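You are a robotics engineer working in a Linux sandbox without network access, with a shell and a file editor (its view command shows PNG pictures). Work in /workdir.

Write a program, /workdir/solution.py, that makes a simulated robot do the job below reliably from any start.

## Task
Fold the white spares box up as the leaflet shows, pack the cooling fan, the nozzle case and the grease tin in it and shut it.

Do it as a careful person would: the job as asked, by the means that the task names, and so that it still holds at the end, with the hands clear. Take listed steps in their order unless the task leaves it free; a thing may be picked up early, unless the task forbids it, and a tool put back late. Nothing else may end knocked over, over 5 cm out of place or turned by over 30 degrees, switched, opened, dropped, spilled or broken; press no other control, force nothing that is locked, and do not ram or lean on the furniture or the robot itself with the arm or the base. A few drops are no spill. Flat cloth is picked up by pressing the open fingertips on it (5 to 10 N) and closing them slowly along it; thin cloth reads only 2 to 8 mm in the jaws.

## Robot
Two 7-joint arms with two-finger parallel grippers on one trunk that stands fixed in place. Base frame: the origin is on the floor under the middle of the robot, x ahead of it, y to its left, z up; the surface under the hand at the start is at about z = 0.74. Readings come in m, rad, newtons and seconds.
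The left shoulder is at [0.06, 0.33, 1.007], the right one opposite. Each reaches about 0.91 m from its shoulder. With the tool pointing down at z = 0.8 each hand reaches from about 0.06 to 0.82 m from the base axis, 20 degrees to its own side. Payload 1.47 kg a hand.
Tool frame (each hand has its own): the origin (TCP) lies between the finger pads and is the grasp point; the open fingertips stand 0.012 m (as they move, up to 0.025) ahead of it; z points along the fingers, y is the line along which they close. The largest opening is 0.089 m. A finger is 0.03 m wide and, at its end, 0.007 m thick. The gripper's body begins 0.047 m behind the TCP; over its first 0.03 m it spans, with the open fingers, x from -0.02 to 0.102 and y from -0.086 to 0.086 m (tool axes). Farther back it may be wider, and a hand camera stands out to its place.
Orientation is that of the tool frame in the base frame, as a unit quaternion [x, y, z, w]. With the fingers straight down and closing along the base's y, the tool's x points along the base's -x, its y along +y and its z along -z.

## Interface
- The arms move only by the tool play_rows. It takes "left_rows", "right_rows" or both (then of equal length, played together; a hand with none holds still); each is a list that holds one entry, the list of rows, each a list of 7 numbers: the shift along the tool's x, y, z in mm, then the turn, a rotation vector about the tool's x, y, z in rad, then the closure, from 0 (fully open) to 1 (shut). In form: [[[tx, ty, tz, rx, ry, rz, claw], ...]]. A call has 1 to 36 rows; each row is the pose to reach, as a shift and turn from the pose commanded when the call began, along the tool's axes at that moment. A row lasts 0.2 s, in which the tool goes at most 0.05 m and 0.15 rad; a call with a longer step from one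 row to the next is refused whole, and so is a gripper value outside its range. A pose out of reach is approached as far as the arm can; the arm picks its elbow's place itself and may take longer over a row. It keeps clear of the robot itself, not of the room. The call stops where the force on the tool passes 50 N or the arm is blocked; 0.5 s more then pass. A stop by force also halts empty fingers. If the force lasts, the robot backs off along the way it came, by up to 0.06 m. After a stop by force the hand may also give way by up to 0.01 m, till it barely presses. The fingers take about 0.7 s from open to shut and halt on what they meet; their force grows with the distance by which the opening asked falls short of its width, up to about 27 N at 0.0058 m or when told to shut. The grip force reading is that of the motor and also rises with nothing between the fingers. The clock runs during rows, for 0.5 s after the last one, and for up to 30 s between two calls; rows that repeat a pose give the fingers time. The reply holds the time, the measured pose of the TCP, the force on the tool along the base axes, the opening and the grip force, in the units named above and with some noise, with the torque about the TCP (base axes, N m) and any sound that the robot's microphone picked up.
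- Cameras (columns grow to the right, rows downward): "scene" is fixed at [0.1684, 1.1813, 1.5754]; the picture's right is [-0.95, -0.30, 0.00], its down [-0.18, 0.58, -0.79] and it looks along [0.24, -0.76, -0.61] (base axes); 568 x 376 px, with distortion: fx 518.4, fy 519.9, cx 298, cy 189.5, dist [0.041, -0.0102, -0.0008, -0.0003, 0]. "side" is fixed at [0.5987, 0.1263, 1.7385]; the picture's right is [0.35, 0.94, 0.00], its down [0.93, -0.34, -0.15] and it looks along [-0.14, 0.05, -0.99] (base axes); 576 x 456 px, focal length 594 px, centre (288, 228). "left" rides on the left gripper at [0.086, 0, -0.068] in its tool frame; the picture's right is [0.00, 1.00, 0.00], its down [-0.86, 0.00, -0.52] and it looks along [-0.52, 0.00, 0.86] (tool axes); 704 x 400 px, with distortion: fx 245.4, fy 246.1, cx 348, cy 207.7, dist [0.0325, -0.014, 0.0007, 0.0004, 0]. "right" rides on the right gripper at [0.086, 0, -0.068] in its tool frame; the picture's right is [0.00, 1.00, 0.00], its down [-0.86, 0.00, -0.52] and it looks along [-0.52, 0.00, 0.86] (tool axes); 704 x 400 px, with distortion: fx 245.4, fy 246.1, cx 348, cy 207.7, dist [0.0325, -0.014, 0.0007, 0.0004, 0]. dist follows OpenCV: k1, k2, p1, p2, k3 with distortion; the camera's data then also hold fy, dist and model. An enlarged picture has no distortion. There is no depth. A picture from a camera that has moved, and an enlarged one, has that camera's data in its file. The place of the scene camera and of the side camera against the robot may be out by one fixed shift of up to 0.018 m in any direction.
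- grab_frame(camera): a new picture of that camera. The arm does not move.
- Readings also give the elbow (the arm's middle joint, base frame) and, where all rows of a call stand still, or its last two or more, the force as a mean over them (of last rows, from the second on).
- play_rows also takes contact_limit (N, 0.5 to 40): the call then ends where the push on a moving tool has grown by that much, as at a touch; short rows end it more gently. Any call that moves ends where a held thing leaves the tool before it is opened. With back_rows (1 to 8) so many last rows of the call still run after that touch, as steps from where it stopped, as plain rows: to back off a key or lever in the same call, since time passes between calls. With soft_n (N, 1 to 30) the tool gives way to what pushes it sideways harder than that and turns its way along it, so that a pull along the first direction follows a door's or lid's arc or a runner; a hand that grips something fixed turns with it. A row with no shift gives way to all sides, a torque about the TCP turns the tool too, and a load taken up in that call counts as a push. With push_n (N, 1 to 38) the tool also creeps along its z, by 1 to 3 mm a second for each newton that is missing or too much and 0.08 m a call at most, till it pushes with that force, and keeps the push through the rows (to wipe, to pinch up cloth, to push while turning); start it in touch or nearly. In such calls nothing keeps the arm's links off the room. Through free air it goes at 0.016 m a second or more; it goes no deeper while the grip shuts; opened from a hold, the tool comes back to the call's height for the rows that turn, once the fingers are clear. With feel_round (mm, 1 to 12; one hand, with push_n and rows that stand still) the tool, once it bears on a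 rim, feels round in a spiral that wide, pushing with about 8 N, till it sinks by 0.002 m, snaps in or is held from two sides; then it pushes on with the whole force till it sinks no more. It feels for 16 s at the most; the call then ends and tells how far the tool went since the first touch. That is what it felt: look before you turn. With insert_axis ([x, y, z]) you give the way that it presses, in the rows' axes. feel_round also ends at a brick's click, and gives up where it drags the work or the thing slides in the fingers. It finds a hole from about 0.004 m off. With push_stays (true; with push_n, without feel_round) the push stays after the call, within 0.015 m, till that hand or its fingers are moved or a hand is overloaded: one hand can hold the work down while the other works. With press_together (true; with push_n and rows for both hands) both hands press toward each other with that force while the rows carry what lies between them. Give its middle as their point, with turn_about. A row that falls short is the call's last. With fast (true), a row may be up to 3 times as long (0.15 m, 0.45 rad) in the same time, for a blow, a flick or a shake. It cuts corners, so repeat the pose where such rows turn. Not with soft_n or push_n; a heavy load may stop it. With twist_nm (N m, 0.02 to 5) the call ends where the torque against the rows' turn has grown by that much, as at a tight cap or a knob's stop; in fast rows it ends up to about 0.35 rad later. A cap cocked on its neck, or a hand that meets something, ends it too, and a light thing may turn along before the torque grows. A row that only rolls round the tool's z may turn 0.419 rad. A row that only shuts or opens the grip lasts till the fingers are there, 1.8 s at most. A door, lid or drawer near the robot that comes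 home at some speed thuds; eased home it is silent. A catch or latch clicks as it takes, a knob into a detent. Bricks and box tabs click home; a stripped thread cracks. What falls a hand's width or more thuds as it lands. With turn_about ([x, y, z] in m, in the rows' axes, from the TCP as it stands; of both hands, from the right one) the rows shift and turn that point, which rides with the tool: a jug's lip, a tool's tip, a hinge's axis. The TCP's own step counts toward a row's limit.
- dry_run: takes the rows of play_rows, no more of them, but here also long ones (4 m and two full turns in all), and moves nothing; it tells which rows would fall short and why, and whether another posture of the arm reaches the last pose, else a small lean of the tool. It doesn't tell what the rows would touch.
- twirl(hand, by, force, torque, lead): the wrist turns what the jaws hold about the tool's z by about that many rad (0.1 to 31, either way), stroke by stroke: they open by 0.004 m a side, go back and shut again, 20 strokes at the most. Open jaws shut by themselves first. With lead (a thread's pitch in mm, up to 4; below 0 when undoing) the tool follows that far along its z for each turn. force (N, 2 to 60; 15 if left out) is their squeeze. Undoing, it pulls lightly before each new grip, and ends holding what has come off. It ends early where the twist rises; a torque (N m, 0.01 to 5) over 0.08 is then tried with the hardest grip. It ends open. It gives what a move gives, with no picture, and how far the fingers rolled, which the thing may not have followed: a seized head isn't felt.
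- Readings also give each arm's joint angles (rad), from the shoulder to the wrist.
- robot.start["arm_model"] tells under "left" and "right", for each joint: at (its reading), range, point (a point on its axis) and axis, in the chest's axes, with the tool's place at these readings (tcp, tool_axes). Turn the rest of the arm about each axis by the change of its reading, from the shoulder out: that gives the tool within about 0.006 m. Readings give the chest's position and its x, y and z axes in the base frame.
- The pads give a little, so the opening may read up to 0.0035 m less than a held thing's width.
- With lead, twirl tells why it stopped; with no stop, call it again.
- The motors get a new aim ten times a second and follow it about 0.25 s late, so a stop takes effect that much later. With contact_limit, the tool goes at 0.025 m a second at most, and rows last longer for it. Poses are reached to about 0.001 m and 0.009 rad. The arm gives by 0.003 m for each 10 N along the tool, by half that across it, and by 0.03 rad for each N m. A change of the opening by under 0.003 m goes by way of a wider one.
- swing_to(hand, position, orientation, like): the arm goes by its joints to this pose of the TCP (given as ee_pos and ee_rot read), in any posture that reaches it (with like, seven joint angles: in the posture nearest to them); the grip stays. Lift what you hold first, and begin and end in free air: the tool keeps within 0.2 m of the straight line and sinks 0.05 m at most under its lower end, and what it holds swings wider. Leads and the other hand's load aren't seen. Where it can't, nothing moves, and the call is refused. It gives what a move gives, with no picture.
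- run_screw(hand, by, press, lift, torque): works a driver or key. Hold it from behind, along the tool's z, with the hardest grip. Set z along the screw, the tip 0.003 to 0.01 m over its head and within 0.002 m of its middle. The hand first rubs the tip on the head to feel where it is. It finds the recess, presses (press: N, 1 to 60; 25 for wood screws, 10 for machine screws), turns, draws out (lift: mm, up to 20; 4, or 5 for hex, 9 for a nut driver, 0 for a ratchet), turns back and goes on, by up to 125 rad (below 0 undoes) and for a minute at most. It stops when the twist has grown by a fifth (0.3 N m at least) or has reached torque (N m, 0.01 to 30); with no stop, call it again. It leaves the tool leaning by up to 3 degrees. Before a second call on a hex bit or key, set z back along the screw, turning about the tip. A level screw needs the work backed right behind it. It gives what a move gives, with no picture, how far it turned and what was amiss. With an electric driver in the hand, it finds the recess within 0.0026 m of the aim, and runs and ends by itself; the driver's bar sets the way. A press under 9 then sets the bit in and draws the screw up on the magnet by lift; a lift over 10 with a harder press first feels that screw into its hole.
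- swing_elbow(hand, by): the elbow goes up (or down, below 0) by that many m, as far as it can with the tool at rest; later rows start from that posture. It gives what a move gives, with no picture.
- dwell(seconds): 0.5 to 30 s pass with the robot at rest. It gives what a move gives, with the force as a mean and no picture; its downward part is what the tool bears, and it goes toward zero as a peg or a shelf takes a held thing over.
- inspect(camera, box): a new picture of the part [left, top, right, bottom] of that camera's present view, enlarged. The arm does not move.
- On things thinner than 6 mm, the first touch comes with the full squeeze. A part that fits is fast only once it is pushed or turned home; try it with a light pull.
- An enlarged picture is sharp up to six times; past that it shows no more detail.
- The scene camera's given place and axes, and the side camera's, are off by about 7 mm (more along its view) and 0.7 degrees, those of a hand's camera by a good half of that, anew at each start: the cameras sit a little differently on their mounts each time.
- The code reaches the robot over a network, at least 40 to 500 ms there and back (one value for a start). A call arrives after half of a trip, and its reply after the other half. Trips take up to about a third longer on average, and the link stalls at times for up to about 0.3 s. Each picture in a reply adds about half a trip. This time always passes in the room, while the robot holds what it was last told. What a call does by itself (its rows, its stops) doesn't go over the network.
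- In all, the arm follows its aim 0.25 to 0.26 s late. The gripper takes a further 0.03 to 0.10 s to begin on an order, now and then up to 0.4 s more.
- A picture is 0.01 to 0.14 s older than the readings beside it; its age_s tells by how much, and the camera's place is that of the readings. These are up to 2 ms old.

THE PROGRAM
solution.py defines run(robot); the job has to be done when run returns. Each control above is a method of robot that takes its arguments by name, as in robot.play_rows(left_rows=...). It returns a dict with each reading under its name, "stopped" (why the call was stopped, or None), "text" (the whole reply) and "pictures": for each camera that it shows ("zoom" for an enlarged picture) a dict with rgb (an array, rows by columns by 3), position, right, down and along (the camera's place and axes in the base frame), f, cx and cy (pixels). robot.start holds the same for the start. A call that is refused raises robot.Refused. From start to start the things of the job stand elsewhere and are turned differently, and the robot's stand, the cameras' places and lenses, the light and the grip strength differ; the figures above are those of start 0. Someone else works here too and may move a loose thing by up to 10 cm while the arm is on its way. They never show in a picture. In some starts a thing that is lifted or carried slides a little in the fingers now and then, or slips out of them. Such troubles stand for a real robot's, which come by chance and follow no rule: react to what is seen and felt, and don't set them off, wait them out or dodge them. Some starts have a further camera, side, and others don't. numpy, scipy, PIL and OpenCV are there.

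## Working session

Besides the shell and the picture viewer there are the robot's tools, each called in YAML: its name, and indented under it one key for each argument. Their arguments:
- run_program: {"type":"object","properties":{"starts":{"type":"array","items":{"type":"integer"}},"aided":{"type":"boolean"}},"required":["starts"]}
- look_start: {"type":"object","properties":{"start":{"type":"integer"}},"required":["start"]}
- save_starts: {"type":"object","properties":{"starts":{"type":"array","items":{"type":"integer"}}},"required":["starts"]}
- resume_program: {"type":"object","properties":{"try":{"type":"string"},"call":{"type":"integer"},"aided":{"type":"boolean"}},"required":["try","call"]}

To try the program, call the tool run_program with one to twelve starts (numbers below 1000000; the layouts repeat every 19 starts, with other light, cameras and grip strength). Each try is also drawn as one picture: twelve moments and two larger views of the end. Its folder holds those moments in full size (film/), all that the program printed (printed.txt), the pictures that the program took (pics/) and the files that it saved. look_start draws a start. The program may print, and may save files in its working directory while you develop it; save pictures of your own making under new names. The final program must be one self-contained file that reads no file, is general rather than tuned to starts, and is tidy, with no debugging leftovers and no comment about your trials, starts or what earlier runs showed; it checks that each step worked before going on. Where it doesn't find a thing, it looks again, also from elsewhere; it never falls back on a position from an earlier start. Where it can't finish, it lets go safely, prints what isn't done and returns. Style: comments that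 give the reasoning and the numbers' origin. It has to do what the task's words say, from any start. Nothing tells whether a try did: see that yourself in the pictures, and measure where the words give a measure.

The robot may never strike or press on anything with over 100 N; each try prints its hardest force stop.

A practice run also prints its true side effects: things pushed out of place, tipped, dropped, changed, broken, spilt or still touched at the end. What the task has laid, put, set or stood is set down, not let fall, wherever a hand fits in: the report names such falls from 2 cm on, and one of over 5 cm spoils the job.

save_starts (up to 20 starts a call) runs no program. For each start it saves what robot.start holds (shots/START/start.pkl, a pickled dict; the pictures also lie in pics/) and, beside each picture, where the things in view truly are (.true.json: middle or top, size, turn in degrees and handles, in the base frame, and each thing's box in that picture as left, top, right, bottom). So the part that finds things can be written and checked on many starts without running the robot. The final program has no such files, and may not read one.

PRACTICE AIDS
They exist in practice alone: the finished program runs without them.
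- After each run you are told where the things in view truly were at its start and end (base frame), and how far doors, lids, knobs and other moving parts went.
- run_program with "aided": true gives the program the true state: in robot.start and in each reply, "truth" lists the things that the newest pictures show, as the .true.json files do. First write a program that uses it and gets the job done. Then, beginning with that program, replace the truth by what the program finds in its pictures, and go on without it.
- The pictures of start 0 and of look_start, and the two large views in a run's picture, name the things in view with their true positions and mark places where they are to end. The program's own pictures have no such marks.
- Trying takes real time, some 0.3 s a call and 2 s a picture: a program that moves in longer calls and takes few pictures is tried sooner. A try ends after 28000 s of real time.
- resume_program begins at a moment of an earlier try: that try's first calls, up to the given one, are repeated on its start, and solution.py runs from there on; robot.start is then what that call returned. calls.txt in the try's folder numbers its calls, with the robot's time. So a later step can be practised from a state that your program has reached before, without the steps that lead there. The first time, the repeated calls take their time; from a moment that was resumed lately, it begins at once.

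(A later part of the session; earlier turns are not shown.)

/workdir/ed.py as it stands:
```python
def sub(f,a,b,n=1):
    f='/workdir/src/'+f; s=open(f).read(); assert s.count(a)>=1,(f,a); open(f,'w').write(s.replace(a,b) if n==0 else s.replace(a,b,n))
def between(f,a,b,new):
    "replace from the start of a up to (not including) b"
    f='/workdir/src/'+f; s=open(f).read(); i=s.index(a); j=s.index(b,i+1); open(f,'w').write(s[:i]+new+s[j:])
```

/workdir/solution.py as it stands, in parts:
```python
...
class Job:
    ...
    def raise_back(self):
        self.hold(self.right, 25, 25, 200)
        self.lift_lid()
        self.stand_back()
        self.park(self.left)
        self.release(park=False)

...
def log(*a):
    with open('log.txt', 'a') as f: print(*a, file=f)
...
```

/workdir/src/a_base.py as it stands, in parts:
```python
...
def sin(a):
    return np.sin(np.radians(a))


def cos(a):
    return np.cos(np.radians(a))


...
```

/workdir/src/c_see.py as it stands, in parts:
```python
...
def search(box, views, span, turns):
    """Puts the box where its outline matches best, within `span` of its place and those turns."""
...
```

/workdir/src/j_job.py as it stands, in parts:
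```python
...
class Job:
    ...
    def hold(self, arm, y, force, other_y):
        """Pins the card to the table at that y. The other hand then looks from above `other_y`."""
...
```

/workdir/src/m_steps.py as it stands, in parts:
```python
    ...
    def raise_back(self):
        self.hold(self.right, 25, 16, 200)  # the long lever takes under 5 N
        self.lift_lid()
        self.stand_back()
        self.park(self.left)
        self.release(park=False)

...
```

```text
truly, at the start (base frame, m): white spares box middle [0.469, 0.116, 0.741], turned 38.0 degrees; cooling fan middle [0.387, -0.103, 0.75], turned -36.0 degrees; white spares box inside top [0.468, 0.118, 0.743], turned 38.0 degrees; nozzle case middle [0.515, -0.176, 0.75], turned -35.0 degrees; grease tin middle [0.638, -0.088, 0.75], turned 43.0 degrees; white spares box right back ear middle [0.495, 0.271, 0.741], turned to 0.0 degrees (shut 90.0, open 0.0); white spares box back wall middle [0.403, 0.2, 0.741], turned to -0.0 degrees (shut 90.0, open 0.0); white spares box right side middle [0.56, 0.188, 0.741], turned to -0.0 degrees (shut 90.0, open 0.0); white spares box right lid wing middle [0.422, 0.347, 0.741], turned to 0.0 degrees (shut 90.0, open 0.0); white spares box lid middle [0.341, 0.279, 0.741], turned to -0.0 degrees (shut 90.0, open 0.0); white spares box left front ear middle [0.444, -0.04, 0.741], turned to -0.0 degrees (shut 90.0, open 0.0); white spares box right front ear middle [0.627, 0.104, 0.741], turned to -0.0 degrees (shut 90.0, open 0.0); white spares box left back ear middle [0.312, 0.127, 0.741], turned to 0.0 degrees (shut 90.0, open 0.0); white spares box front wall middle [0.535, 0.033, 0.741], turned to -0.0 degrees (shut 90.0, open 0.0); white spares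 box left side middle [0.378, 0.044, 0.741], turned to 0.0 degrees (shut 90.0, open 0.0); white spares box left lid wing middle [0.256, 0.216, 0.741], turned to 0.0 degrees (shut 90.0, open 0.0)
truly, at the end (base frame, m): white spares box middle [0.465, 0.111, 0.741], turned 2.0 degrees; cooling fan middle [0.503, 0.087, 0.753], turned 2.0 degrees; white spares box inside top [0.465, 0.113, 0.743], turned 2.0 degrees; nozzle case middle [0.425, 0.112, 0.753], turned 92.0 degrees; grease tin middle [0.504, 0.145, 0.753], turned 106.0 degrees; white spares box left back ear middle [0.398, 0.186, 0.766], turned to 91.0 degrees (shut 90.0, open 0.0); white spares box back wall middle [0.462, 0.194, 0.766], turned to 87.5 degrees (shut 90.0, open 0.0)
truly, parts that move: white spares box right back ear turns from 90 (shut) to 0 (open) degrees: 0 at the start, -27.9 to 158.9 on the way, 90.5 at the end; white spares box back wall turns from 90 (shut) to 0 (open) degrees: -0 at the start, -0.1 to 90.7 on the way, 87.5 at the end; white spares box right side turns from 90 (shut) to 0 (open) degrees: -0 at the start, -0 to 146.5 on the way, 89.2 at the end; white spares box right lid wing turns from 90 (shut) to 0 (open) degrees: 0 at the start, 0 to 170.6 on the way, 102.3 at the end; white spares box lid turns from 90 (shut) to 0 (open) degrees: -0 at the start, -0.3 to 91.7 on the way, 91.7 at the end; white spares box left front ear turns from 90 (shut) to 0 (open) degrees: -0 at the start, -28.3 to 164.5 on the way, 89.6 at the end; white spares box right front ear turns from 90 (shut) to 0 (open) degrees: -0 at the start, -27.9 to 160.1 on the way, 89.6 at the end; white spares box left back ear turns from 90 (shut) to 0 (open) degrees: 0 at the start, -28.2 to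 166.7 on the way, 91 at the end
The box is folded, packed and shut.

start 24: the program ran to its end; ended at 1044 s after 337 calls; force stops 0; side effects: none; picture: runs/057_start24/film.png
truly, at the start (base frame, m): white spares box middle [0.569, -0.021, 0.741], turned -1.0 degrees; cooling fan middle [0.386, -0.23, 0.75], turned 165.0 degrees; white spares box inside top [0.569, -0.019, 0.743], turned -1.0 degrees; nozzle case middle [0.691, -0.26, 0.75], turned 52.0 degrees; grease tin middle [0.457, -0.285, 0.75], turned 176.0 degrees; white spares box left back ear middle [0.455, 0.087, 0.741], turned to 0.0 degrees (shut 90.0, open 0.0); white spares box left side middle [0.453, -0.018, 0.741], turned to 0.0 degrees (shut 90.0, open 0.0); white spares box back wall middle [0.571, 0.086, 0.741], turned to -0.0 degrees (shut 90.0, open 0.0); white spares box left lid wing middle [0.467, 0.192, 0.741], turned to 0.0 degrees (shut 90.0, open 0.0); white spares box lid middle [0.572, 0.187, 0.741], turned to 0.0 degrees (shut 90.0, open 0.0); white spares box inner wall middle [0.566, -0.182, 0.741], turned to 0.0 degrees (shut 90.0, open 0.0); white spares box wall top middle [0.566, -0.155, 0.741], turned to -0.0 degrees (shut 90.0, open 0.0); white spares box left front ear middle [0.451, -0.126, 0.741], turned to -0.0 degrees (shut 90.0, open 0.0); white spares box front wall middle [0.567, -0.127, 0.741], turned to -0.0 degrees (shut 90.0, open 0.0); white spares box right back ear middle [0.687, 0.083, 0.741], turned to 0.0 degrees (shut 90.0, open 0.0); white spares box lid flap middle [0.574, 0.283, 0.741], turned to 0.0 degrees (shut 90.0, open 0.0)
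truly, at the end (base frame, m): white spares box middle [0.522, 0.014, 0.741], turned 0.0 degrees; cooling fan middle [0.562, -0.017, 0.753], turned -90.0 degrees; white spares box inside top [0.522, 0.016, 0.743], turned 0.0 degrees; nozzle case middle [0.482, 0.012, 0.753], turned 90.0 degrees; grease tin middle [0.562, 0.044, 0.753], turned -94.0 degrees
truly, parts that move: white spares box left back ear turns from 90 (shut) to 0 (open) degrees: 0 at the start, -39.5 to 164.3 on the way, 89.7 at the end; white spares box left side turns from 90 (shut) to 0 (open) degrees: 0 at the start, 0 to 149.3 on the way, 89.9 at the end; white spares box back wall turns from 90 (shut) to 0 (open) degrees: -0 at the start, -0.1 to 90.7 on the way, 87.4 at the end; white spares box left lid wing turns from 90 (shut) to 0 (open) degrees: 0 at the start, 0 to 160.3 on the way, 95.7 at the end; white spares box lid turns from 90 (shut) to 0 (open) degrees: 0 at the start, -0.3 to 91.5 on the way, 91.5 at the end; white spares box inner wall turns from 90 (shut) to 0 (open) degrees: 0 at the start, 0 to 109.5 on the way, 90.1 at the end; white spares box wall top turns from 90 (shut) to 0 (open) degrees: -0 at the start, -0 to 98.4 on the way, 89 at the end; white spares box left front ear turns from 90 (shut) to 0 (open) degrees: -0 at the start, -39.5 to 165.9 on the way, 89.6 at the end
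The box is folded, packed and shut.

start 25: the program ran to its end; ended at 1098 s after 356 calls; force stops 0; side effects: none; picture: runs/057_start25/film.png
truly, at the start (base frame, m): white spares box middle [0.409, 0.208, 0.741], turned 7.0 degrees; cooling fan middle [0.272, -0.102, 0.75], turned 169.0 degrees; white spares box inside top [0.409, 0.21, 0.743], turned 7.0 degrees; nozzle case middle [0.393, -0.054, 0.75], turned 1.0 degrees; grease tin middle [0.56, -0.118, 0.75], turned 163.0 degrees; white spares box front wall middle [0.423, 0.103, 0.741], turned to -0.0 degrees (shut 90.0, open 0.0); white spares box right side middle [0.525, 0.223, 0.741], turned to 0.0 degrees (shut 90.0, open 0.0); white spares box back wall middle [0.396, 0.314, 0.741], turned to -0.0 degrees (shut 90.0, open 0.0); white spares box left side middle [0.294, 0.194, 0.741], turned to 0.0 degrees (shut 90.0, open 0.0); white spares box wall top middle [0.426, 0.075, 0.741], turned to -0.0 degrees (shut 90.0, open 0.0); white spares box right front ear middle [0.538, 0.116, 0.741], turned to -0.0 degrees (shut 90.0, open 0.0); white spares box inner wall middle [0.429, 0.048, 0.741], turned to 0.0 degrees (shut 90.0, open 0.0); white spares box right back ear middle [0.511, 0.328, 0.741], turned to 0.0 degrees (shut 90.0, open 0.0); white spares box left front ear middle [0.308, 0.087, 0.741], turned to -0.0 degrees (shut 90.0, open 0.0); white spares box left back ear middle [0.281, 0.299, 0.741], turned to 0.0 degrees (shut 90.0, open 0.0); white spares box lid middle [0.383, 0.414, 0.741], turned to 0.0 degrees (shut 90.0, open 0.0)
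truly, at the end (base frame, m): white spares box middle [0.445, 0.119, 0.741], turned -3.0 degrees; cooling fan middle [0.483, 0.087, 0.753], turned 177.0 degrees; white spares box inside top [0.445, 0.12, 0.743], turned -3.0 degrees; nozzle case middle [0.405, 0.123, 0.753], turned 86.0 degrees; grease tin middle [0.485, 0.148, 0.753], turned -170.0 degrees; white spares box left back ear middle [0.386, 0.201, 0.766], turned to 89.5 degrees (shut 90.0, open 0.0); white spares box back wall middle [0.45, 0.201, 0.766], turned to 87.4 degrees (shut 90.0, open 0.0)
truly, parts that move: white spares box front wall turns from 90 (shut) to 0 (open) degrees: -0 at the start, -0 to 91 on the way, 89.4 at the end; white spares box right side turns from 90 (shut) to 0 (open) degrees: 0 at the start, 0 to 149.9 on the way, 90 at the end; white spares box back wall turns from 90 (shut) to 0 (open) degrees: -0 at the start, -1.1 to 90.8 on the way, 87.4 at the end; white spares box left side turns from 90 (shut) to 0 (open) degrees: 0 at the start, 0 to 148.2 on the way, 89.2 at the end; white spares box wall top turns from 90 (shut) to 0 (open) degrees: -0 at the start, -0 to 98.7 on the way, 90 at the end; white spares box right front ear turns from 90 (shut) to 0 (open) degrees: -0 at the start, -41.9 to 164.3 on the way, 89.6 at the end; white spares box inner wall turns from 90 (shut) to 0 (open) degrees: 0 at the start, 0 to 109.8 on the way, 89.1 at the end; white spares box right back ear turns from 90 (shut) to 0 (open) degrees: 0 at the start, -41.9 to 164.6 on the way, 89.4 at the end
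The box is folded, packed and shut.

start 27: the program ran to its end; ended at 980 s after 340 calls; force stops 0; side effects: none; picture: runs/057_start27/film.png
truly, at the start (base frame, m): white spares box middle [0.446, -0.035, 0.741], turned 3.0 degrees; cooling fan middle [0.356, -0.276, 0.75], turned -43.0 degrees; white spares box inside top [0.446, -0.033, 0.743], turned 3.0 degrees; nozzle case middle [0.448, -0.292, 0.75], turned 125.0 degrees; grease tin middle [0.632, -0.3, 0.75], turned 163.0 degrees; white spares box right side middle [0.562, -0.03, 0.741], turned to 0.0 degrees (shut 90.0, open 0.0); white spares box right back ear middle [0.557, 0.076, 0.741], turned to 0.0 degrees (shut 90.0, open 0.0); white spares box back wall middle [0.441, 0.071, 0.741], turned to -0.0 degrees (shut 90.0, open 0.0); white spares box left front ear middle [0.335, -0.147, 0.741], turned to -0.0 degrees (shut 90.0, open 0.0); white spares box right front ear middle [0.567, -0.137, 0.741], turned to -0.0 degrees (shut 90.0, open 0.0); white spares box front wall middle [0.451, -0.141, 0.741], turned to -0.0 degrees (shut 90.0, open 0.0); leaflet middle [0.724, 0.14, 0.873], turned -82.0 degrees; white spares box wall top middle [0.452, -0.169, 0.741], turned to -0.0 degrees (shut 90.0, open 0.0); white spares box inner wall middle [0.453, -0.196, 0.741], turned to 0.0 degrees (shut 90.0, open 0.0); white spares box right lid wing middle [0.542, 0.18, 0.741], turned to 0.0 degrees (shut 90.0, open 0.0); white spares box left side middle [0.33, -0.04, 0.741], turned to 0.0 degrees (shut 90.0, open 0.0)
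truly, at the end (base frame, m): white spares box middle [0.437, -0.027, 0.741], turned 3.0 degrees; cooling fan middle [0.479, -0.056, 0.753], turned 3.0 degrees; white spares box inside top [0.437, -0.025, 0.743], turned 3.0 degrees; nozzle case middle [0.397, -0.033, 0.753], turned -86.0 degrees; grease tin middle [0.475, 0.007, 0.753], turned -107.0 degrees
truly, parts that move: white spares box right side turns from 90 (shut) to 0 (open) degrees: 0 at the start, 0 to 146.4 on the way, 89.1 at the end; white spares box right back ear turns from 90 (shut) to 0 (open) degrees: 0 at the start, -27.9 to 162.7 on the way, 89.4 at the end; white spares box back wall turns from 90 (shut) to 0 (open) degrees: -0 at the start, -0.1 to 90.8 on the way, 87.4 at the end; white spares box left front ear turns from 90 (shut) to 0 (open) degrees: -0 at the start, -37.9 to 165.5 on the way, 89.6 at the end; white spares box right front ear turns from 90 (shut) to 0 (open) degrees: -0 at the start, -27.9 to 163.3 on the way, 89.6 at the end; white spares box front wall turns from 90 (shut) to 0 (open) degrees: -0 at the start, -0 to 90.9 on the way, 89.4 at the end; white spares box wall top turns from 90 (shut) to 0 (open) degrees: -0 at the start, -0 to 98.6 on the way, 88.9 at the end; white spares box inner wall turns from 90 (shut) to 0 (open) degrees: 0 at the start, 0 to 109.2 on the way, 90.3 at the end
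Trying from elsewhere, as swing_to was refused: it found no way there; nothing moved.
The box is folded, packed and shut.

start 28: the program ran to its end; ended at 997 s after 333 calls; force stops 0; side effects: none; picture: runs/057_start28/film.png
truly, at the start (base frame, m): white spares box middle [0.387, 0.178, 0.741], turned -4.0 degrees; cooling fan middle [0.332, -0.143, 0.75], turned -160.0 degrees; white spares box inside top [0.387, 0.18, 0.743], turned -4.0 degrees; nozzle case middle [0.448, -0.122, 0.75], turned 93.0 degrees; grease tin middle [0.523, -0.042, 0.75], turned 57.0 degrees; white spares box back wall middle [0.395, 0.284, 0.741], turned to -0.0 degrees (shut 90.0, open 0.0); white spares box left back ear middle [0.279, 0.292, 0.741], turned to 0.0 degrees (shut 90.0, open 0.0); white spares box inner wall middle [0.375, 0.017, 0.741], turned to 0.0 degrees (shut 90.0, open 0.0); white spares box right back ear middle [0.511, 0.275, 0.741], turned to 0.0 degrees (shut 90.0, open 0.0); white spares box lid middle [0.402, 0.385, 0.741], turned to 0.0 degrees (shut 90.0, open 0.0); white spares box left side middle [0.271, 0.187, 0.741], turned to 0.0 degrees (shut 90.0, open 0.0); white spares box right side middle [0.503, 0.17, 0.741], turned to 0.0 degrees (shut 90.0, open 0.0); white spares box wall top middle [0.377, 0.045, 0.741], turned to -0.0 degrees (shut 90.0, open 0.0); white spares box left lid wing middle [0.297, 0.396, 0.741], turned to 0.0 degrees (shut 90.0, open 0.0); white spares box right lid wing middle [0.508, 0.38, 0.741], turned to 0.0 degrees (shut 90.0, open 0.0); white spares box right front ear middle [0.495, 0.063, 0.741], turned to -0.0 degrees (shut 90.0, open 0.0)
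truly, at the end (base frame, m): white spares box middle [0.421, 0.174, 0.741], turned -5.0 degrees; cooling fan middle [0.459, 0.138, 0.753], turned -95.0 degrees; white spares box inside top [0.421, 0.176, 0.743], turned -5.0 degrees; nozzle case middle [0.38, 0.175, 0.753], turned 84.0 degrees; grease tin middle [0.465, 0.202, 0.753], turned 111.0 degrees; white spares box left back ear middle [0.365, 0.258, 0.766], turned to 90.3 degrees (shut 90.0, open 0.0); white spares box back wall middle [0.429, 0.256, 0.766], turned to 87.5 degrees (shut 90.0, open 0.0); white spares box left lid wing middle [0.337, 0.186, 0.772], turned to 97.6 degrees (shut 90.0, open 0.0); white spares box lid middle [0.422, 0.181, 0.791], turned to 92.2 degrees (shut 90.0, open 0.0); white spares box right back ear middle [0.491, 0.246, 0.765], turned to 90.6 degrees (shut 90.0, open 0.0); white spares box left side middle [0.33, 0.182, 0.766], turned to 90.2 degrees (shut 90.0, open 0.0)
truly, parts that move: white spares box back wall turns from 90 (shut) to 0 (open) degrees: -0 at the start, -0.1 to 90.7 on the way, 87.5 at the end; white spares box left back ear turns from 90 (shut) to 0 (open) degrees: 0 at the start, -37.7 to 163.5 on the way, 90.3 at the end; white spares box inner wall turns from 90 (shut) to 0 (open) degrees: 0 at the start, 0 to 109 on the way, 88.2 at the end; white spares box right back ear turns from 90 (shut) to 0 (open) degrees: 0 at the start, -48.2 to 161 on the way, 90.6 at the end; white spares box lid turns from 90 (shut) to 0 (open) degrees: 0 at the start, -0.3 to 92.2 on the way, 92.2 at the end; white spares box left side turns from 90 (shut) to 0 (open) degrees: 0 at the start, 0 to 148.9 on the way, 90.2 at the end; white spares box right side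 turns from 90 (shut) to 0 (open) degrees: 0 at the start, 0 to 151.6 on the way, 91.1 at the end; white spares box wall top turns from 90 (shut) to 0 (open) degrees: -0 at the start, -0 to 98.7 on the way, 91 at the end
The box is folded, packed and shut.

start 31: the program ran to its end; ended at 1112 s after 369 calls; force stops 0; side effects: none; picture: runs/057_start31/film.png
truly, at the start (base frame, m): white spares box middle [0.482, 0.215, 0.741], turned 0.0 degrees; cooling fan middle [0.286, -0.171, 0.75], turned 4.0 degrees; white spares box inside top [0.482, 0.217, 0.743], turned 0.0 degrees; nozzle case middle [0.312, -0.089, 0.75], turned 168.0 degrees; grease tin middle [0.527, -0.128, 0.75], turned 173.0 degrees; white spares box left side middle [0.366, 0.216, 0.741], turned to 0.0 degrees (shut 90.0, open 0.0); white spares box left back ear middle [0.367, 0.322, 0.741], turned to 0.0 degrees (shut 90.0, open 0.0); white spares box left front ear middle [0.365, 0.109, 0.741], turned to -0.0 degrees (shut 90.0, open 0.0); white spares box back wall middle [0.483, 0.322, 0.741], turned to -0.0 degrees (shut 90.0, open 0.0); white spares box front wall middle [0.481, 0.109, 0.741], turned to -0.0 degrees (shut 90.0, open 0.0); white spares box inner wall middle [0.481, 0.054, 0.741], turned to 0.0 degrees (shut 90.0, open 0.0); white spares box wall top middle [0.481, 0.081, 0.741], turned to -0.0 degrees (shut 90.0, open 0.0); white spares box right side middle [0.598, 0.214, 0.741], turned to 0.0 degrees (shut 90.0, open 0.0); white spares box left lid wing middle [0.378, 0.426, 0.741], turned to 0.0 degrees (shut 90.0, open 0.0); white spares box right back ear middle [0.599, 0.32, 0.741], turned to 0.0 degrees (shut 90.0, open 0.0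); white spares box lid middle [0.484, 0.423, 0.741], turned to 0.0 degrees (shut 90.0, open 0.0)
truly, at the end (base frame, m): white spares box middle [0.46, 0.133, 0.741], turned -1.0 degrees; cooling fan middle [0.499, 0.101, 0.753], turned 88.0 degrees; white spares box inside top [0.46, 0.135, 0.743], turned -1.0 degrees; nozzle case middle [0.42, 0.133, 0.753], turned -91.0 degrees; grease tin middle [0.5, 0.164, 0.753], turned -128.0 degrees; white spares box left back ear middle [0.398, 0.213, 0.766], turned to 89.6 degrees (shut 90.0, open 0.0); white spares box back wall middle [0.462, 0.216, 0.766], turned to 87.4 degrees (shut 90.0, open 0.0)
truly, parts that move: white spares box left side turns from 90 (shut) to 0 (open) degrees: 0 at the start, 0 to 148.3 on the way, 89.4 at the end; white spares box left back ear turns from 90 (shut) to 0 (open) degrees: 0 at the start, -35.2 to 165 on the way, 89.6 at the end; white spares box left front ear turns from 90 (shut) to 0 (open) degrees: -0 at the start, -35.3 to 166.3 on the way, 89.6 at the end; white spares box back wall turns from 90 (shut) to 0 (open) degrees: -0 at the start, -0.1 to 90.8 on the way, 87.4 at the end; white spares box front wall turns from 90 (shut) to 0 (open) degrees: -0 at the start, -0 to 91 on the way, 89.4 at the end; white spares box inner wall turns from 90 (shut) to 0 (open) degrees: 0 at the start, 0 to 104.5 on the way, 89.9 at the end; white spares box wall top turns from 90 (shut) to 0 (open) degrees: -0 at the start, -0 to 98.3 on the way, 89.3 at the end; white spares box right side turns from 90 (shut) to 0 (open) degrees: 0 at the start, 0 to 146.4 on the way, 89.2 at the end
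Trying again, as a finger came down on something beside the nozzle case.
Trying again, as the cooling fan slipped out of the fingers.
The box is folded, packed and shut.

start 32: the program ran to its end; ended at 1143 s after 401 calls; force stops 0; side effects: none; picture: runs/057_start32/film.png
truly, at the start (base frame, m): white spares box middle [0.37, 0.273, 0.741], turned -36.0 degrees; cooling fan middle [0.278, -0.05, 0.75], turned -24.0 degrees; white spares box inside top [0.371, 0.274, 0.743], turned -36.0 degrees; nozzle case middle [0.529, -0.1, 0.75], turned 139.0 degrees; grease tin middle [0.415, -0.005, 0.75], turned 0.0 degrees; white spares box right side middle [0.465, 0.205, 0.741], turned to 0.0 degrees (shut 90.0, open 0.0); white spares box front wall middle [0.308, 0.186, 0.741], turned to -0.0 degrees (shut 90.0, open 0.0); white spares box back wall middle [0.432, 0.359, 0.741], turned to -0.0 degrees (shut 90.0, open 0.0); white spares box left side middle [0.276, 0.34, 0.741], turned to 0.0 degrees (shut 90.0, open 0.0); white spares box wall top middle [0.292, 0.164, 0.741], turned to -0.0 degrees (shut 90.0, open 0.0); white spares box right front ear middle [0.402, 0.118, 0.741], turned to -0.0 degrees (shut 90.0, open 0.0); white spares box right back ear middle [0.526, 0.291, 0.741], turned to 0.0 degrees (shut 90.0, open 0.0); white spares box inner wall middle [0.276, 0.141, 0.741], turned to 0.0 degrees (shut 90.0, open 0.0); white spares box left front ear middle [0.213, 0.253, 0.741], turned to -0.0 degrees (shut 90.0, open 0.0); white spares box left back ear middle [0.338, 0.426, 0.741], turned to 0.0 degrees (shut 90.0, open 0.0); white spares box lid middle [0.491, 0.441, 0.741], turned to 0.0 degrees (shut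 90.0, open 0.0)
truly, at the end (base frame, m): white spares box middle [0.433, 0.131, 0.741], turned -7.0 degrees; cooling fan middle [0.471, 0.1, 0.753], turned -8.0 degrees; white spares box inside top [0.433, 0.132, 0.743], turned -7.0 degrees; nozzle case middle [0.395, 0.134, 0.753], turned -97.0 degrees; grease tin middle [0.478, 0.156, 0.753], turned 38.0 degrees; white spares box left back ear middle [0.379, 0.216, 0.765], turned to 89.7 degrees (shut 90.0, open 0.0); white spares box back wall middle [0.443, 0.213, 0.766], turned to 87.4 degrees (shut 90.0, open 0.0)
truly, parts that move: white spares box right side turns from 90 (shut) to 0 (open) degrees: 0 at the start, 0 to 145.4 on the way, 89.2 at the end; white spares box front wall turns from 90 (shut) to 0 (open) degrees: -0 at the start, -0 to 91.2 on the way, 89.4 at the end; white spares box back wall turns from 90 (shut) to 0 (open) degrees: -0 at the start, -1.4 to 90.7 on the way, 87.4 at the end; white spares box left side turns from 90 (shut) to 0 (open) degrees: 0 at the start, 0 to 151.3 on the way, 91 at the end; white spares box wall top turns from 90 (shut) to 0 (open) degrees: -0 at the start, -0 to 98.4 on the way, 89.3 at the end; white spares box right front ear turns from 90 (shut) to 0 (open) degrees: -0 at the start, -25.9 to 169.9 on the way, 89.6 at the end; white spares box right back ear turns from 90 (shut) to 0 (open) degrees: 0 at the start, -25.9 to 164.1 on the way, 89.4 at the end; white spares box inner wall turns from 90 (shut) to 0 (open) degrees: 0 at the start, 0 to 109.3 on the way, 89.9 at the end
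The box is folded, packed and shut.

start 34: the program ran to its end; ended at 1067 s after 372 calls; force stops 0; side effects: none; picture: runs/057_start34/film.png
truly, at the start (base frame, m): white spares box middle [0.355, 0.133, 0.741], turned -4.0 degrees; cooling fan middle [0.305, -0.161, 0.75], turned 17.0 degrees; white spares box inside top [0.355, 0.135, 0.743], turned -4.0 degrees; nozzle case middle [0.504, -0.104, 0.75], turned -141.0 degrees; grease tin middle [0.587, 0.031, 0.75], turned -161.0 degrees; white spares box inner wall middle [0.343, -0.028, 0.741], turned to 0.0 degrees (shut 90.0, open 0.0); white spares box right side middle [0.471, 0.124, 0.741], turned to 0.0 degrees (shut 90.0, open 0.0); white spares box right back ear middle [0.479, 0.23, 0.741], turned to 0.0 degrees (shut 90.0, open 0.0); white spares box back wall middle [0.363, 0.239, 0.741], turned to -0.0 degrees (shut 90.0, open 0.0); white spares box wall top middle [0.345, -0.001, 0.741], turned to -0.0 degrees (shut 90.0, open 0.0); white spares box right front ear middle [0.463, 0.017, 0.741], turned to -0.0 degrees (shut 90.0, open 0.0); white spares box front wall middle [0.347, 0.027, 0.741], turned to -0.0 degrees (shut 90.0, open 0.0); leaflet middle [0.671, 0.297, 0.873], turned -82.0 degrees; white spares box right lid wing middle [0.477, 0.335, 0.741], turned to 0.0 degrees (shut 90.0, open 0.0); white spares box lid middle [0.371, 0.34, 0.741], turned to 0.0 degrees (shut 90.0, open 0.0); white spares box left side middle [0.239, 0.142, 0.741], turned to 0.0 degrees (shut 90.0, open 0.0)
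truly, at the end (base frame, m): white spares box middle [0.358, -0.03, 0.741], turned -13.0 degrees; cooling fan middle [0.391, -0.065, 0.753], turned 77.0 degrees; white spares box inside top [0.359, -0.029, 0.743], turned -13.0 degrees; nozzle case middle [0.32, -0.021, 0.753], turned -103.0 degrees; grease tin middle [0.403, -0.009, 0.753], turned -175.0 degrees
truly, parts that move: white spares box inner wall turns from 90 (shut) to 0 (open) degrees: 0 at the start, 0 to 108.5 on the way, 87.4 at the end; white spares box right side turns from 90 (shut) to 0 (open) degrees: 0 at the start, 0 to 148.4 on the way, 90.1 at the end; white spares box right back ear turns from 90 (shut) to 0 (open) degrees: 0 at the start, -35.6 to 164.4 on the way, 90.5 at the end; white spares box back wall turns from 90 (shut) to 0 (open) degrees: -0 at the start, -1.2 to 90.8 on the way, 87.4 at the end; white spares box wall top turns from 90 (shut) to 0 (open) degrees: -0 at the start, -0 to 98.6 on the way, 91.7 at the end; white spares box right front ear turns from 90 (shut) to 0 (open) degrees: -0 at the start, -35.7 to 165.4 on the way, 89.6 at the end; white spares box front wall turns from 90 (shut) to 0 (open) degrees: -0 at the start, -0 to 91 on the way, 89.4 at the end; white spares box right lid wing turns from 90 (shut) to 0 (open) degrees: 0 at the start, 0 to 167.8 on the way, 100.4 at the end
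The box is folded, packed and shut.

start 37: the program ran to its end; ended at 994 s after 359 calls; force stops 0; side effects: none; picture: runs/057_start37/film.png
truly, at the start (base frame, m): white spares box middle [0.49, 0.075, 0.741], turned 5.0 degrees; cooling fan middle [0.449, -0.176, 0.75], turned -64.0 degrees; white spares box inside top [0.489, 0.077, 0.743], turned 5.0 degrees; nozzle case middle [0.738, -0.045, 0.75], turned -94.0 degrees; grease tin middle [0.668, -0.093, 0.75], turned -166.0 degrees; white spares box back wall middle [0.481, 0.181, 0.741], turned to -0.0 degrees (shut 90.0, open 0.0); white spares box left back ear middle [0.365, 0.171, 0.741], turned to 0.0 degrees (shut 90.0, open 0.0); white spares box left side middle [0.374, 0.066, 0.741], turned to 0.0 degrees (shut 90.0, open 0.0); white spares box inner wall middle [0.503, -0.086, 0.741], turned to -0.0 degrees (shut 90.0, open 0.0); white spares box left front ear middle [0.383, -0.041, 0.741], turned to -0.0 degrees (shut 90.0, open 0.0); white spares box wall top middle [0.5, -0.058, 0.741], turned to -0.0 degrees (shut 90.0, open 0.0); white spares box lid middle [0.473, 0.282, 0.741], turned to 0.0 degrees (shut 90.0, open 0.0); white spares box left lid wing middle [0.367, 0.277, 0.741], turned to 0.0 degrees (shut 90.0, open 0.0); white spares box front wall middle [0.498, -0.03, 0.741], turned to -0.0 degrees (shut 90.0, open 0.0); white spares box right back ear middle [0.597, 0.19, 0.741], turned to 0.0 degrees (shut 90.0, open 0.0); white spares box right side middle [0.605, 0.085, 0.741], turned to 0.0 degrees (shut 90.0, open 0.0)
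truly, at the end (base frame, m): white spares box middle [0.503, 0.074, 0.741], turned -12.0 degrees; cooling fan middle [0.537, 0.044, 0.753], turned -12.0 degrees; white spares box inside top [0.504, 0.076, 0.743], turned -12.0 degrees; nozzle case middle [0.464, 0.085, 0.753], turned -102.0 degrees; grease tin middle [0.546, 0.098, 0.753], turned -104.0 degrees
truly, parts that move: white spares box back wall turns from 90 (shut) to 0 (open) degrees: -0 at the start, -0.1 to 90.7 on the way, 87.4 at the end; white spares box left back ear turns from 90 (shut) to 0 (open) degrees: 0 at the start, -27.9 to 163.7 on the way, 90 at the end; white spares box left side turns from 90 (shut) to 0 (open) degrees: 0 at the start, 0 to 146.6 on the way, 89.1 at the end; white spares box inner wall turns from 90 (shut) to 0 (open) degrees: -0 at the start, -0 to 108 on the way, 90.6 at the end; white spares box left front ear turns from 90 (shut) to 0 (open) degrees: -0 at the start, -27.9 to 167.3 on the way, 89.6 at the end; white spares box wall top turns from 90 (shut) to 0 (open) degrees: -0 at the start, -0 to 96.8 on the way, 88.6 at the end; white spares box lid turns from 90 (shut) to 0 (open) degrees: 0 at the start, -0.3 to 91.6 on the way, 91.6 at the end; white spares box left lid wing turns from 90 (shut) to 0 (open) degrees: 0 at the start, 0 to 162 on the way, 96.8 at the end
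Trying from elsewhere, as swing_to was refused: it found no way there; nothing moved.
The box is folded, packed and shut.
```

```bash
cd /workdir && python - <<'E'
from ed import *
sub('m_steps.py',"self.hold(self.right, 25, 25, 200)","self.hold(self.right, 25, 16, 200)  # the long lever takes under 5 N")
E
grep -n "25, 16, 200" src/*.py; grep -E "=====|ease|drag to|STOP" runs/057_start19/log.txt | cut -c1-130 | head -70
```

```text
src/m_steps.py:48:        self.hold(self.right, 25, 16, 200)  # the long lever takes under 5 N
===== survey call 0 t 0.0 [ 1.  -0.6 -0.6  2.1 -0.3  1.5 -2.6] [ 0.5 -0.1  0.   1.9  0.   1.3 -2.6]
===== fold_sides call 17 t 33.0 [-0.1 -0.6 -0.2  2.2 -0.1  1.5 -0.3] [ 0.5 -0.8 -0.6  2.2 -0.4  1.7  0. ]
20 t48 ease -2.32 goal [458. 258. -15.] 
32 t83 drag to [-3.8  0.5 10.5] [ 4.7 -1.2  8.7] 
37 t92 ease -1.78 goal [458. 250. -15.] 
48 t125 drag to [-1.   2.8  9.5] [ 3.7 -1.7  8.1] 
53 t134 ease -1.18 goal [458. 258. -15.] 
64 t168 drag to [-1.1  3.5  7.4] [ 4.8 -2.4  8.6] 
69 t177 ease -0.81 goal [458. 258. -15.] 
80 t210 drag to [-2.2  2.1  9.3] [ 4.4 -1.7  8.2] 
85 t219 ease -0.56 goal [458. 258. -15.] 
96 t253 drag to [0.6 2.8 6.9] [ 3.9 -2.1  8.4] 
101 t262 ease -0.38 goal [458. 258. -15.] 
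112 t295 drag to [-1.   2.1  7.5] [ 4.2 -1.6  7.3] 
117 t304 ease -0.32 goal [458. 258. -15.] 
128 t337 drag to [-1.6  2.4  8. ] [ 3.9 -1.5  8.9] 
133 t346 ease -0.17 goal [458. 258. -15.] 
144 t377 drag to [-2.4  1.1  8.6] [ 4.1 -1.6  5.9] 
149 t386 ease -0.09 goal [458. 258. -15.] 
160 t415 drag to [-3.9  0.9  9.5] [ 3.5 -0.7  6.9] 
165 t424 ease -0.04 goal [458. 258. -15.] 
176 t454 drag to [-2.9 -0.2  9.4] [ 4.  -1.2  8.5] 
181 t463 ease 0.02 goal [458. 258. -15.] 
192 t493 drag to [-2.6  1.7  7.8] [ 4.  -1.3  7.9] 
197 t502 ease 0.09 goal [458. 258. -15.] 
208 t532 drag to [-2.2  0.5  8.9] [ 3.9 -0.8  8.3] 
213 t542 ease 0.15 goal [458. 258. -15.] 
===== fold_ears call 253 t 688.2 [ 1.5  0.6 -1.8  2.1  0.6  1.3  0.8] [0.7 0.7 0.3 1.8 0.7 0.1 0.4]
===== lock_front call 307 t 860.4 [-0.2  0.4  0.   2.3  0.7  0.8 -0.9] [ 1.4  0.8 -0.9  1.1  0.6  1.5  2.4]
===== fold_lid call 350 t 942.5 [-0.4 -0.6 -0.1  2.2 -0.   1.5 -0.4] [ 1.5  0.7 -0.9  1.3  0.5  1.4  2.4]
352 t944 ease -1.52 goal [410. 154. -12.] 
363 t981 drag to [0.9 1.4 8.4] [1.7 4.9 9.4] 
368 t991 ease 0.21 goal None 
===== raise_back call 424 t 1135.2 [ 1.5  0.6 -1.9  2.2  0.6  1.2  0.7] [1.  1.  0.1 1.3 0.3 0.4 0.9]
===== pack call 456 t 1236.3 [ 2.1  0.7 -2.8  2.2  0.2  1.6 -0.7] [ 1.3  0.7 -0.4  1.9  1.3  0.4  0.1]
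   STOP stopped in row 10 (right hand): the force on the tool changed by as much as was asked; the commanded pose now lies on the 
   STOP stopped in row 10 (right hand): the force on the tool changed by as much as was asked; the commanded pose now lies on the 
496 t1329 gripped grease tin 44.8 [-0.5 -0.2 -0.4] 
497 t1333 over grease tin 44.8 [ 0.1  0.1 -0.1] 
   STOP stopped in row 10 (right hand): the force on the tool changed by as much as was asked; the commanded pose now lies on the 
===== shut call 504 t 1349.0 [ 2.1  0.7 -2.8  2.2  0.2  1.6 -0.7] [ 2.1  0.5 -1.5  1.8  0.5  1.3  2.3]
===== end call 530 t 1435.6 [-0.5 -0.6 -0.   2.3  0.   1.5 -0.5] [ 2.   0.5 -1.4  1.7  0.5  1.3  2.3]
```

View /workdir/runs/057_start19/film.png

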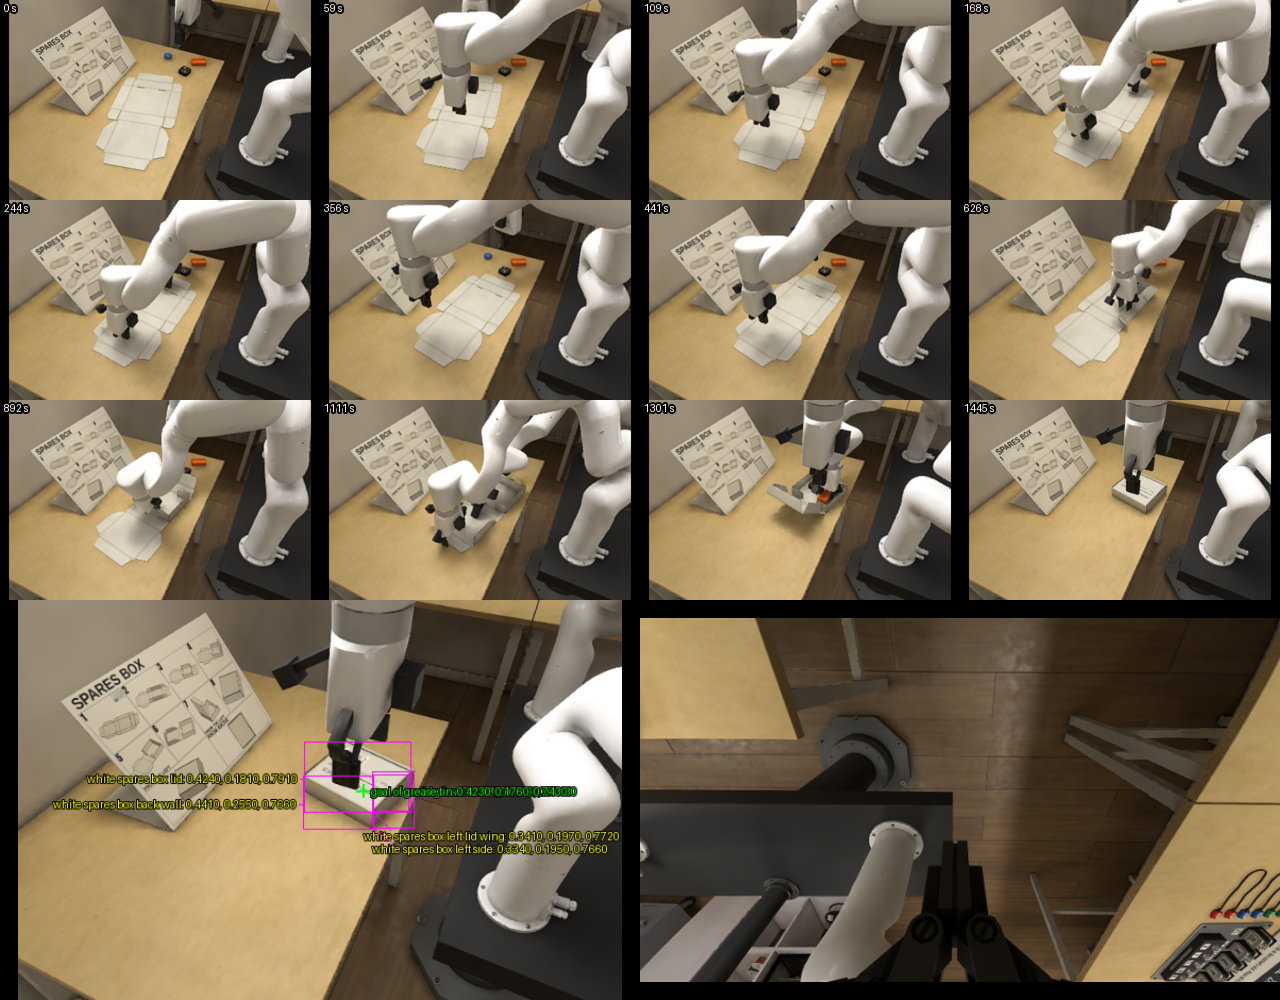

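```bash
cd /workdir && grep -E "look right -150|drag to" runs/057_start19/log.txt | cut -c1-100 | head -28; for s in 20 21 23 24 25 27 28 31 32 34 37; do echo "start $s: $(grep -c 'drag to' runs/057_start$s/log.txt) drags"; done; for s in 21 32; do grep -E "look right -150|drag to|ease" runs/057_start$s/log.txt | cut -c1-90; done; sed -n '/^2[6-9] /p;/^3[0-3] /p;/^12[3-9] /p' runs/057_start19/joints.txt | cut -c1-200
```

```text
20 t48 look right -150 0 297/310 [534.7 269.3  13.4] 
32 t83 drag to [-3.8  0.5 10.5] [ 4.7 -1.2  8.7] 
37 t92 look right -150 0 300/311 [523.8 266.7   6.8] 
48 t125 drag to [-1.   2.8  9.5] [ 3.7 -1.7  8.1] 
53 t134 look right -150 0 295/311 [511.3 259.4   0.9] 
64 t168 drag to [-1.1  3.5  7.4] [ 4.8 -2.4  8.6] 
69 t177 look right -150 0 298/314 [502.1 257.2  -2.8] 
80 t210 drag to [-2.2  2.1  9.3] [ 4.4 -1.7  8.2] 
85 t219 look right -150 0 300/314 [495.8 255.1  -5. ] 
96 t253 drag to [0.6 2.8 6.9] [ 3.9 -2.1  8.4] 
101 t262 look right -150 0 297/315 [490.5 253.5  -6.4] 
112 t295 drag to [-1.   2.1  7.5] [ 4.2 -1.6  7.3] 
117 t304 look right -150 0 300/313 [487.9 254.4  -6.9] 
128 t337 drag to [-1.6  2.4  8. ] [ 3.9 -1.5  8.9] 
133 t346 look right -150 0 297/314 [483.  253.1  -8.1] 
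144 t377 drag to [-2.4  1.1  8.6] [ 4.1 -1.6  5.9] 
149 t386 look right -150 0 295/311 [479.8 253.9  -8.8] 
160 t415 drag to [-3.9  0.9  9.5] [ 3.5 -0.7  6.9] 
165 t424 look right -150 0 295/311 [477.8 254.6  -9.3] 
176 t454 drag to [-2.9 -0.2  9.4] [ 4.  -1.2  8.5] 
181 t463 look right -150 0 294/309 [475.2 255.1  -9.9] 
192 t493 drag to [-2.6  1.7  7.8] [ 4.  -1.3  7.9] 
197 t502 look right -150 0 298/312 [473.3 255.1 -10.6] 
208 t532 drag to [-2.2  0.5  8.9] [ 3.9 -0.8  8.3] 
213 t542 look right -150 0 296/310 [471.4 256.  -11.2] 
352 t944 look right -150 0 205/224 [467.5 250.7 -11.2] fw 90 wt 90 iw 90 ls 90 lfe 90 lbe 100 rs 90 
363 t981 drag to [0.9 1.4 8.4] [1.7 4.9 9.4] 
368 t991 look right -150 0 218/235 [424.9 174.1 -12.7] fw 90 wt 90 iw 90 ls 90 lfe 90 lbe 99 rs 90 r
start 20: 2 drags
start 21: 4 drags
start 23: 3 drags
start 24: 1 drags
start 25: 2 drags
start 27: 1 drags
start 28: 1 drags
start 31: 1 drags
start 32: 5 drags
start 34: 3 drags
start 37: 2 drags
20 t52 look right -150 0 267/289 [404.6 210.5  20.8] 
20 t52 ease -0.49 goal [402. 178. -12.] 
31 t86 drag to [-5.2  2.  12.4] [2.4 1.2 7.1] 
36 t96 look right -150 0 290/299 [408.3 196.1   7.6] 
36 t96 ease -0.18 goal [402. 178. -12.] 
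47 t130 drag to [-5.2  2.6 13.1] [ 2.9 -0.9  9. ] 
52 t141 look right -150 0 295/303 [409.8 181.3  -6.2] 
52 t141 ease 0.06 goal [402. 178. -12.] 
63 t170 drag to [-1.9  2.4  7.2] [ 4.  -1.3  6.2] 
68 t180 look right -150 0 286/297 [406.7 178.5 -10. ] 
68 t180 ease 0.09 goal [402. 178. -12.] 
79 t210 drag to [-2.6  3.   8.9] [ 1.8 -3.3  9.2] 
84 t220 look right -150 0 285/296 [405.5 178.2 -10.9] 
84 t220 ease 0.11 goal None 
223 t648 look right -150 0 175/196 [400.2 173.3 -10.6] fw 90 wt 90 iw 90 ls 90 lfe 90 lbe 
223 t648 ease 0.5 goal None 
356 t1030 gripped grease tin 44.9 [-0.9 -0.6 -0.3] 
357 t1034 over grease tin 44.9 [0.2 0.5 0. ] 
20 t51 look right -150 0 305/312 [371.1 272.4 -36. ] 
20 t51 ease -0.07 goal [450. 242.  -9.] 
33 t93 drag to [ 2.3 -0.5  6.3] [-4.2  0.8  8.6] 
38 t103 look right -150 0 302/309 [393.5 265.7 -29.1] 
38 t103 ease 0.1 goal [450. 242.  -9.] 
49 t137 drag to [3.7 1.  6.9] [-5.   0.5  9.5] 
54 t147 look right -150 0 303/309 [412.9 256.5 -21.9] 
54 t147 ease 0.1 goal [450. 242.  -9.] 
65 t180 drag to [2.7 1.4 6.8] [-5.2 -0.1  8.9] 
70 t190 look right -150 0 303/309 [434.2 246.7 -14.6] 
70 t190 ease 0.45 goal None 
207 t598 look right -150 0 210/222 [430.  241.3 -14.4] fw 90 wt 90 iw 90 ls 90 lfe 90 lbe 
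207 t598 ease -0.99 goal [434. 130.  -6.] 
218 t635 drag to [0.3 1.9 8. ] [0.1 5.2 7.8] 
223 t645 look right -150 0 218/229 [431.2 173.1 -10.4] fw 90 wt 90 iw 90 ls 90 lfe 90 lbe 
223 t645 ease 0.17 goal [434. 130.  -6.] 
234 t680 drag to [1.  4.3 7.3] [-1.2  4.4  7.6] 
239 t690 look right -150 0 210/224 [434.5 131.8  -7.1] fw 90 wt 90 iw 90 ls 90 lfe 90 lbe 
239 t690 ease 0.83 goal None 
333 t951 gripped grease tin 44.7 [ 0.   0.  -1.1] 
334 t954 over grease tin 44.7 [-1.3 -0.1 -0.7] 
26 t67.4 play_ L [482 488 858] [-16   5  -5 130   1  44  -7] [ 133  354 1296] R [514 162 858] [47 47  0 67  0 67 34] [ 230 -147 1171] F (-1, 0, -1) (0, 0, 1)
28 t69.6 play_ L [481 487 774] [-20  16   0 133   0  31  -7] [ 180  373 1275] R [513 162 858] [47 47  0 67  0 67 34] [ 230 -147 1171] F (0, 0, 0) (0, 0, 1)
29 t71.6 play_ L [481 487 767] [-20  17   0 133   0  30  -7] [ 185  375 1273] R [513 162 858] [47 47  0 67  0 67 34] [ 230 -147 1171] F (-3, -2, 11) (-1, 0, 0)
30 t73.3 play_ L [481 487 767] [-20  17   0 133   0  30  -7] [ 185  375 1273] R [514 159 774] [47 52  0 72  0 56 34] [ 238 -138 1147] F (-3, -1, 10) (0, 0, 0)
31 t75.3 play_ L [481 487 767] [-20  17   0 133   0  30  -7] [ 185  375 1273] R [515 160 767] [47 53  0 72  0 55 34] [ 242 -135 1146] F (-3, -2, 10) (-3, -3, 10)
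32 t83.1 play_ L [499 490 767] [-23  19   3 129  -1  31 -21] [ 194  388 1268] R [452 163 768] [53 44 -2 87  2 48 52] [ 205 -138 1181] F (-4, 0, 10) (5, -1, 9)
33 t84.9 play_ L [498 488 846] [-23   9   3 128   0  43 -21] [ 149  366 1291] R [451 163 768] [53 44 -2 87  2 48 52] [ 208 -137 1182] F (-1, 0, 0) (3, -2, 9)
124 t325.3 play_ L [515 477 773] [-23  20   6 127  -3  34 -23] [ 200  383 1264] R [476 156 857] [50 39  0 79  0 61 57] [ 207 -158 1198] F (1, 0, 1) (0, -1, 0)
125 t327.2 play_ L [516 477 767] [-23  21   5 127  -4  32 -23] [ 203  388 1260] R [476 156 857] [50 39  0 79  0 61 57] [ 207 -158 1198] F (-3, -1, 10) (1, -1, 0)
126 t329.0 play_ L [516 477 767] [-23  21   5 127  -4  32 -23] [ 203  388 1260] R [474 154 773] [49 45  0 84  0 50 57] [ 222 -146 1176] F (-3, -1, 10) (0, 0, 0)
127 t330.9 play_ L [516 477 767] [-23  21   5 126  -4  32 -23] [ 203  388 1260] R [475 155 767] [49 46  0 84  0 50 56] [ 220 -143 1173] F (-4, 0, 9) (-2, -3, 9)
128 t336.7 play_ L [518 476 767] [-24  21   7 126  -5  32 -30] [ 206  390 1263] R [430 162 767] [54 41 -1 92  1 46 69] [ 199 -142 1192] F (-2, 2, 8) (4, -2, 9)
129 t338.5 play_ L [518 473 846] [-25  12   8 124  -3  45 -32] [ 163  369 1282] R [429 162 767] [54 41 -1 92  1 46 69] [ 199 -142 1192] F (0, 0, 0) (3, -2, 9)
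```

```bash
cd /workdir && cat > t23.py <<'E'
import re,glob,sys,numpy as np
def nums(s): return np.array([float(x) for x in re.findall(r'-?\d+\.?\d*',s)])
for d in sorted(sum((glob.glob(a) for a in sys.argv[1:]),[])):
    L=open(d+'/log.txt').read().split('\n'); place=goal=None; out=[]; dragged=False
    for l in L:
        if l.startswith('====='): goal=None; dragged=False; out.append('|') if 'fold_lid' in l else 0
        m=re.search(r'look right -150 \d+ \d+/\d+ \[([^\]]*)\]',l)
        if m:
            p=nums(m[1])
            if dragged:
                mv=1.15*(goal-place); far=np.linalg.norm(mv[:2])+3.9*abs(mv[2]); mv/=max(1,far/100)
                def pt(q,y): a=np.radians(q[2]); return q[:2]+y*np.array([-np.sin(a),np.cos(a)])
                e=[]
                for y in (225,-100):
                    want=pt(place+mv,y)-pt(place,y); got=pt(p,y)-pt(place,y)
                    e.append('%.0f/%.0f'%(got@want/np.linalg.norm(want),np.linalg.norm(want)))
                out.append(','.join(e)); dragged=False
            place=p
        m=re.search(r'goal \[([^\]]*)\]',l)
        if m: goal=nums(m[1])
        if 'drag to' in l: dragged=True
    print(d[5:],' '.join(out))
E
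python t23.py 'runs/053*' 'runs/054*' 'runs/056*' 'runs/057*'
```

```text
053_start0 14/18,30/67 19/22,34/67 6/12,29/72 1/5,11/39 0/3,6/27 | 86/98,88/99
053_start1 22/39,39/62 21/36,31/49 |
053_start13 8/16,24/68 7/14,25/69 6/12,29/69 4/9,20/52 | 74/83,76/85
053_start2 50/73,27/47 54/73,27/46 21/28,13/25 3/5,4/11 |
053_start4 82/98,22/34 56/76,18/35 | 23/31,19/32
053_start5 54/73,53/68 |
053_start6 72/97,25/30 | 64/74,63/73
053_start7 19/19,48/77
054_start10 | 65/81,60/70
054_start12 76/99,76/98 |
054_start14 26/39,30/45 |
054_start15 39/49,44/55 | 66/75,66/76 61/75,58/73
054_start17 24/98,6/19 73/100,7/6 |
054_start7 18/19,44/77 |
054_start8 11/17,11/16 |
054_start9 45/53,36/41 |
056_start15 37/48,43/55 | 67/77,66/76 64/76,61/74
056_start22 |
056_start26 18/19,44/78 |
056_start29 | 64/81,58/68
056_start30 25/30,28/37 |
056_start33 26/37,31/45 |
056_start35 72/90,55/69 29/35,21/26 | 36/60,46/76 49/61,58/74
056_start36 79/98,18/19 | 27/59,-0/8
057_start19 15/18,23/67 12/17,24/69 6/10,16/70 3/8,10/71 2/5,8/64 -1/3,4/55 2/3,7/51 -1/2,5/43 -0/3,3/38 -0/3,4/35 1/3,3/30 0/2,3/27 | 86/96,88/98
057_start20 24/40,41/62 | 37/50,38/48
057_start21 54/77,27/45 57/77,27/46 13/19,10/21 2/4,3/9 |
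057_start23 70/98,24/34 66/92,23/45 | 19/28,20/35
057_start24 55/73,54/68 |
057_start25 70/98,12/16 | 72/81,73/83
057_start27 12/17,12/16 |
057_start28 44/52,35/41 |
057_start31 77/99,78/99 |
057_start32 7/13,35/69 7/13,34/69 6/13,36/69 | 66/75,70/80 40/50,43/52
057_start34 43/50,46/55 | 68/76,66/76 67/76,65/75
057_start37 49/100,3/8 32/61,1/6 |
```

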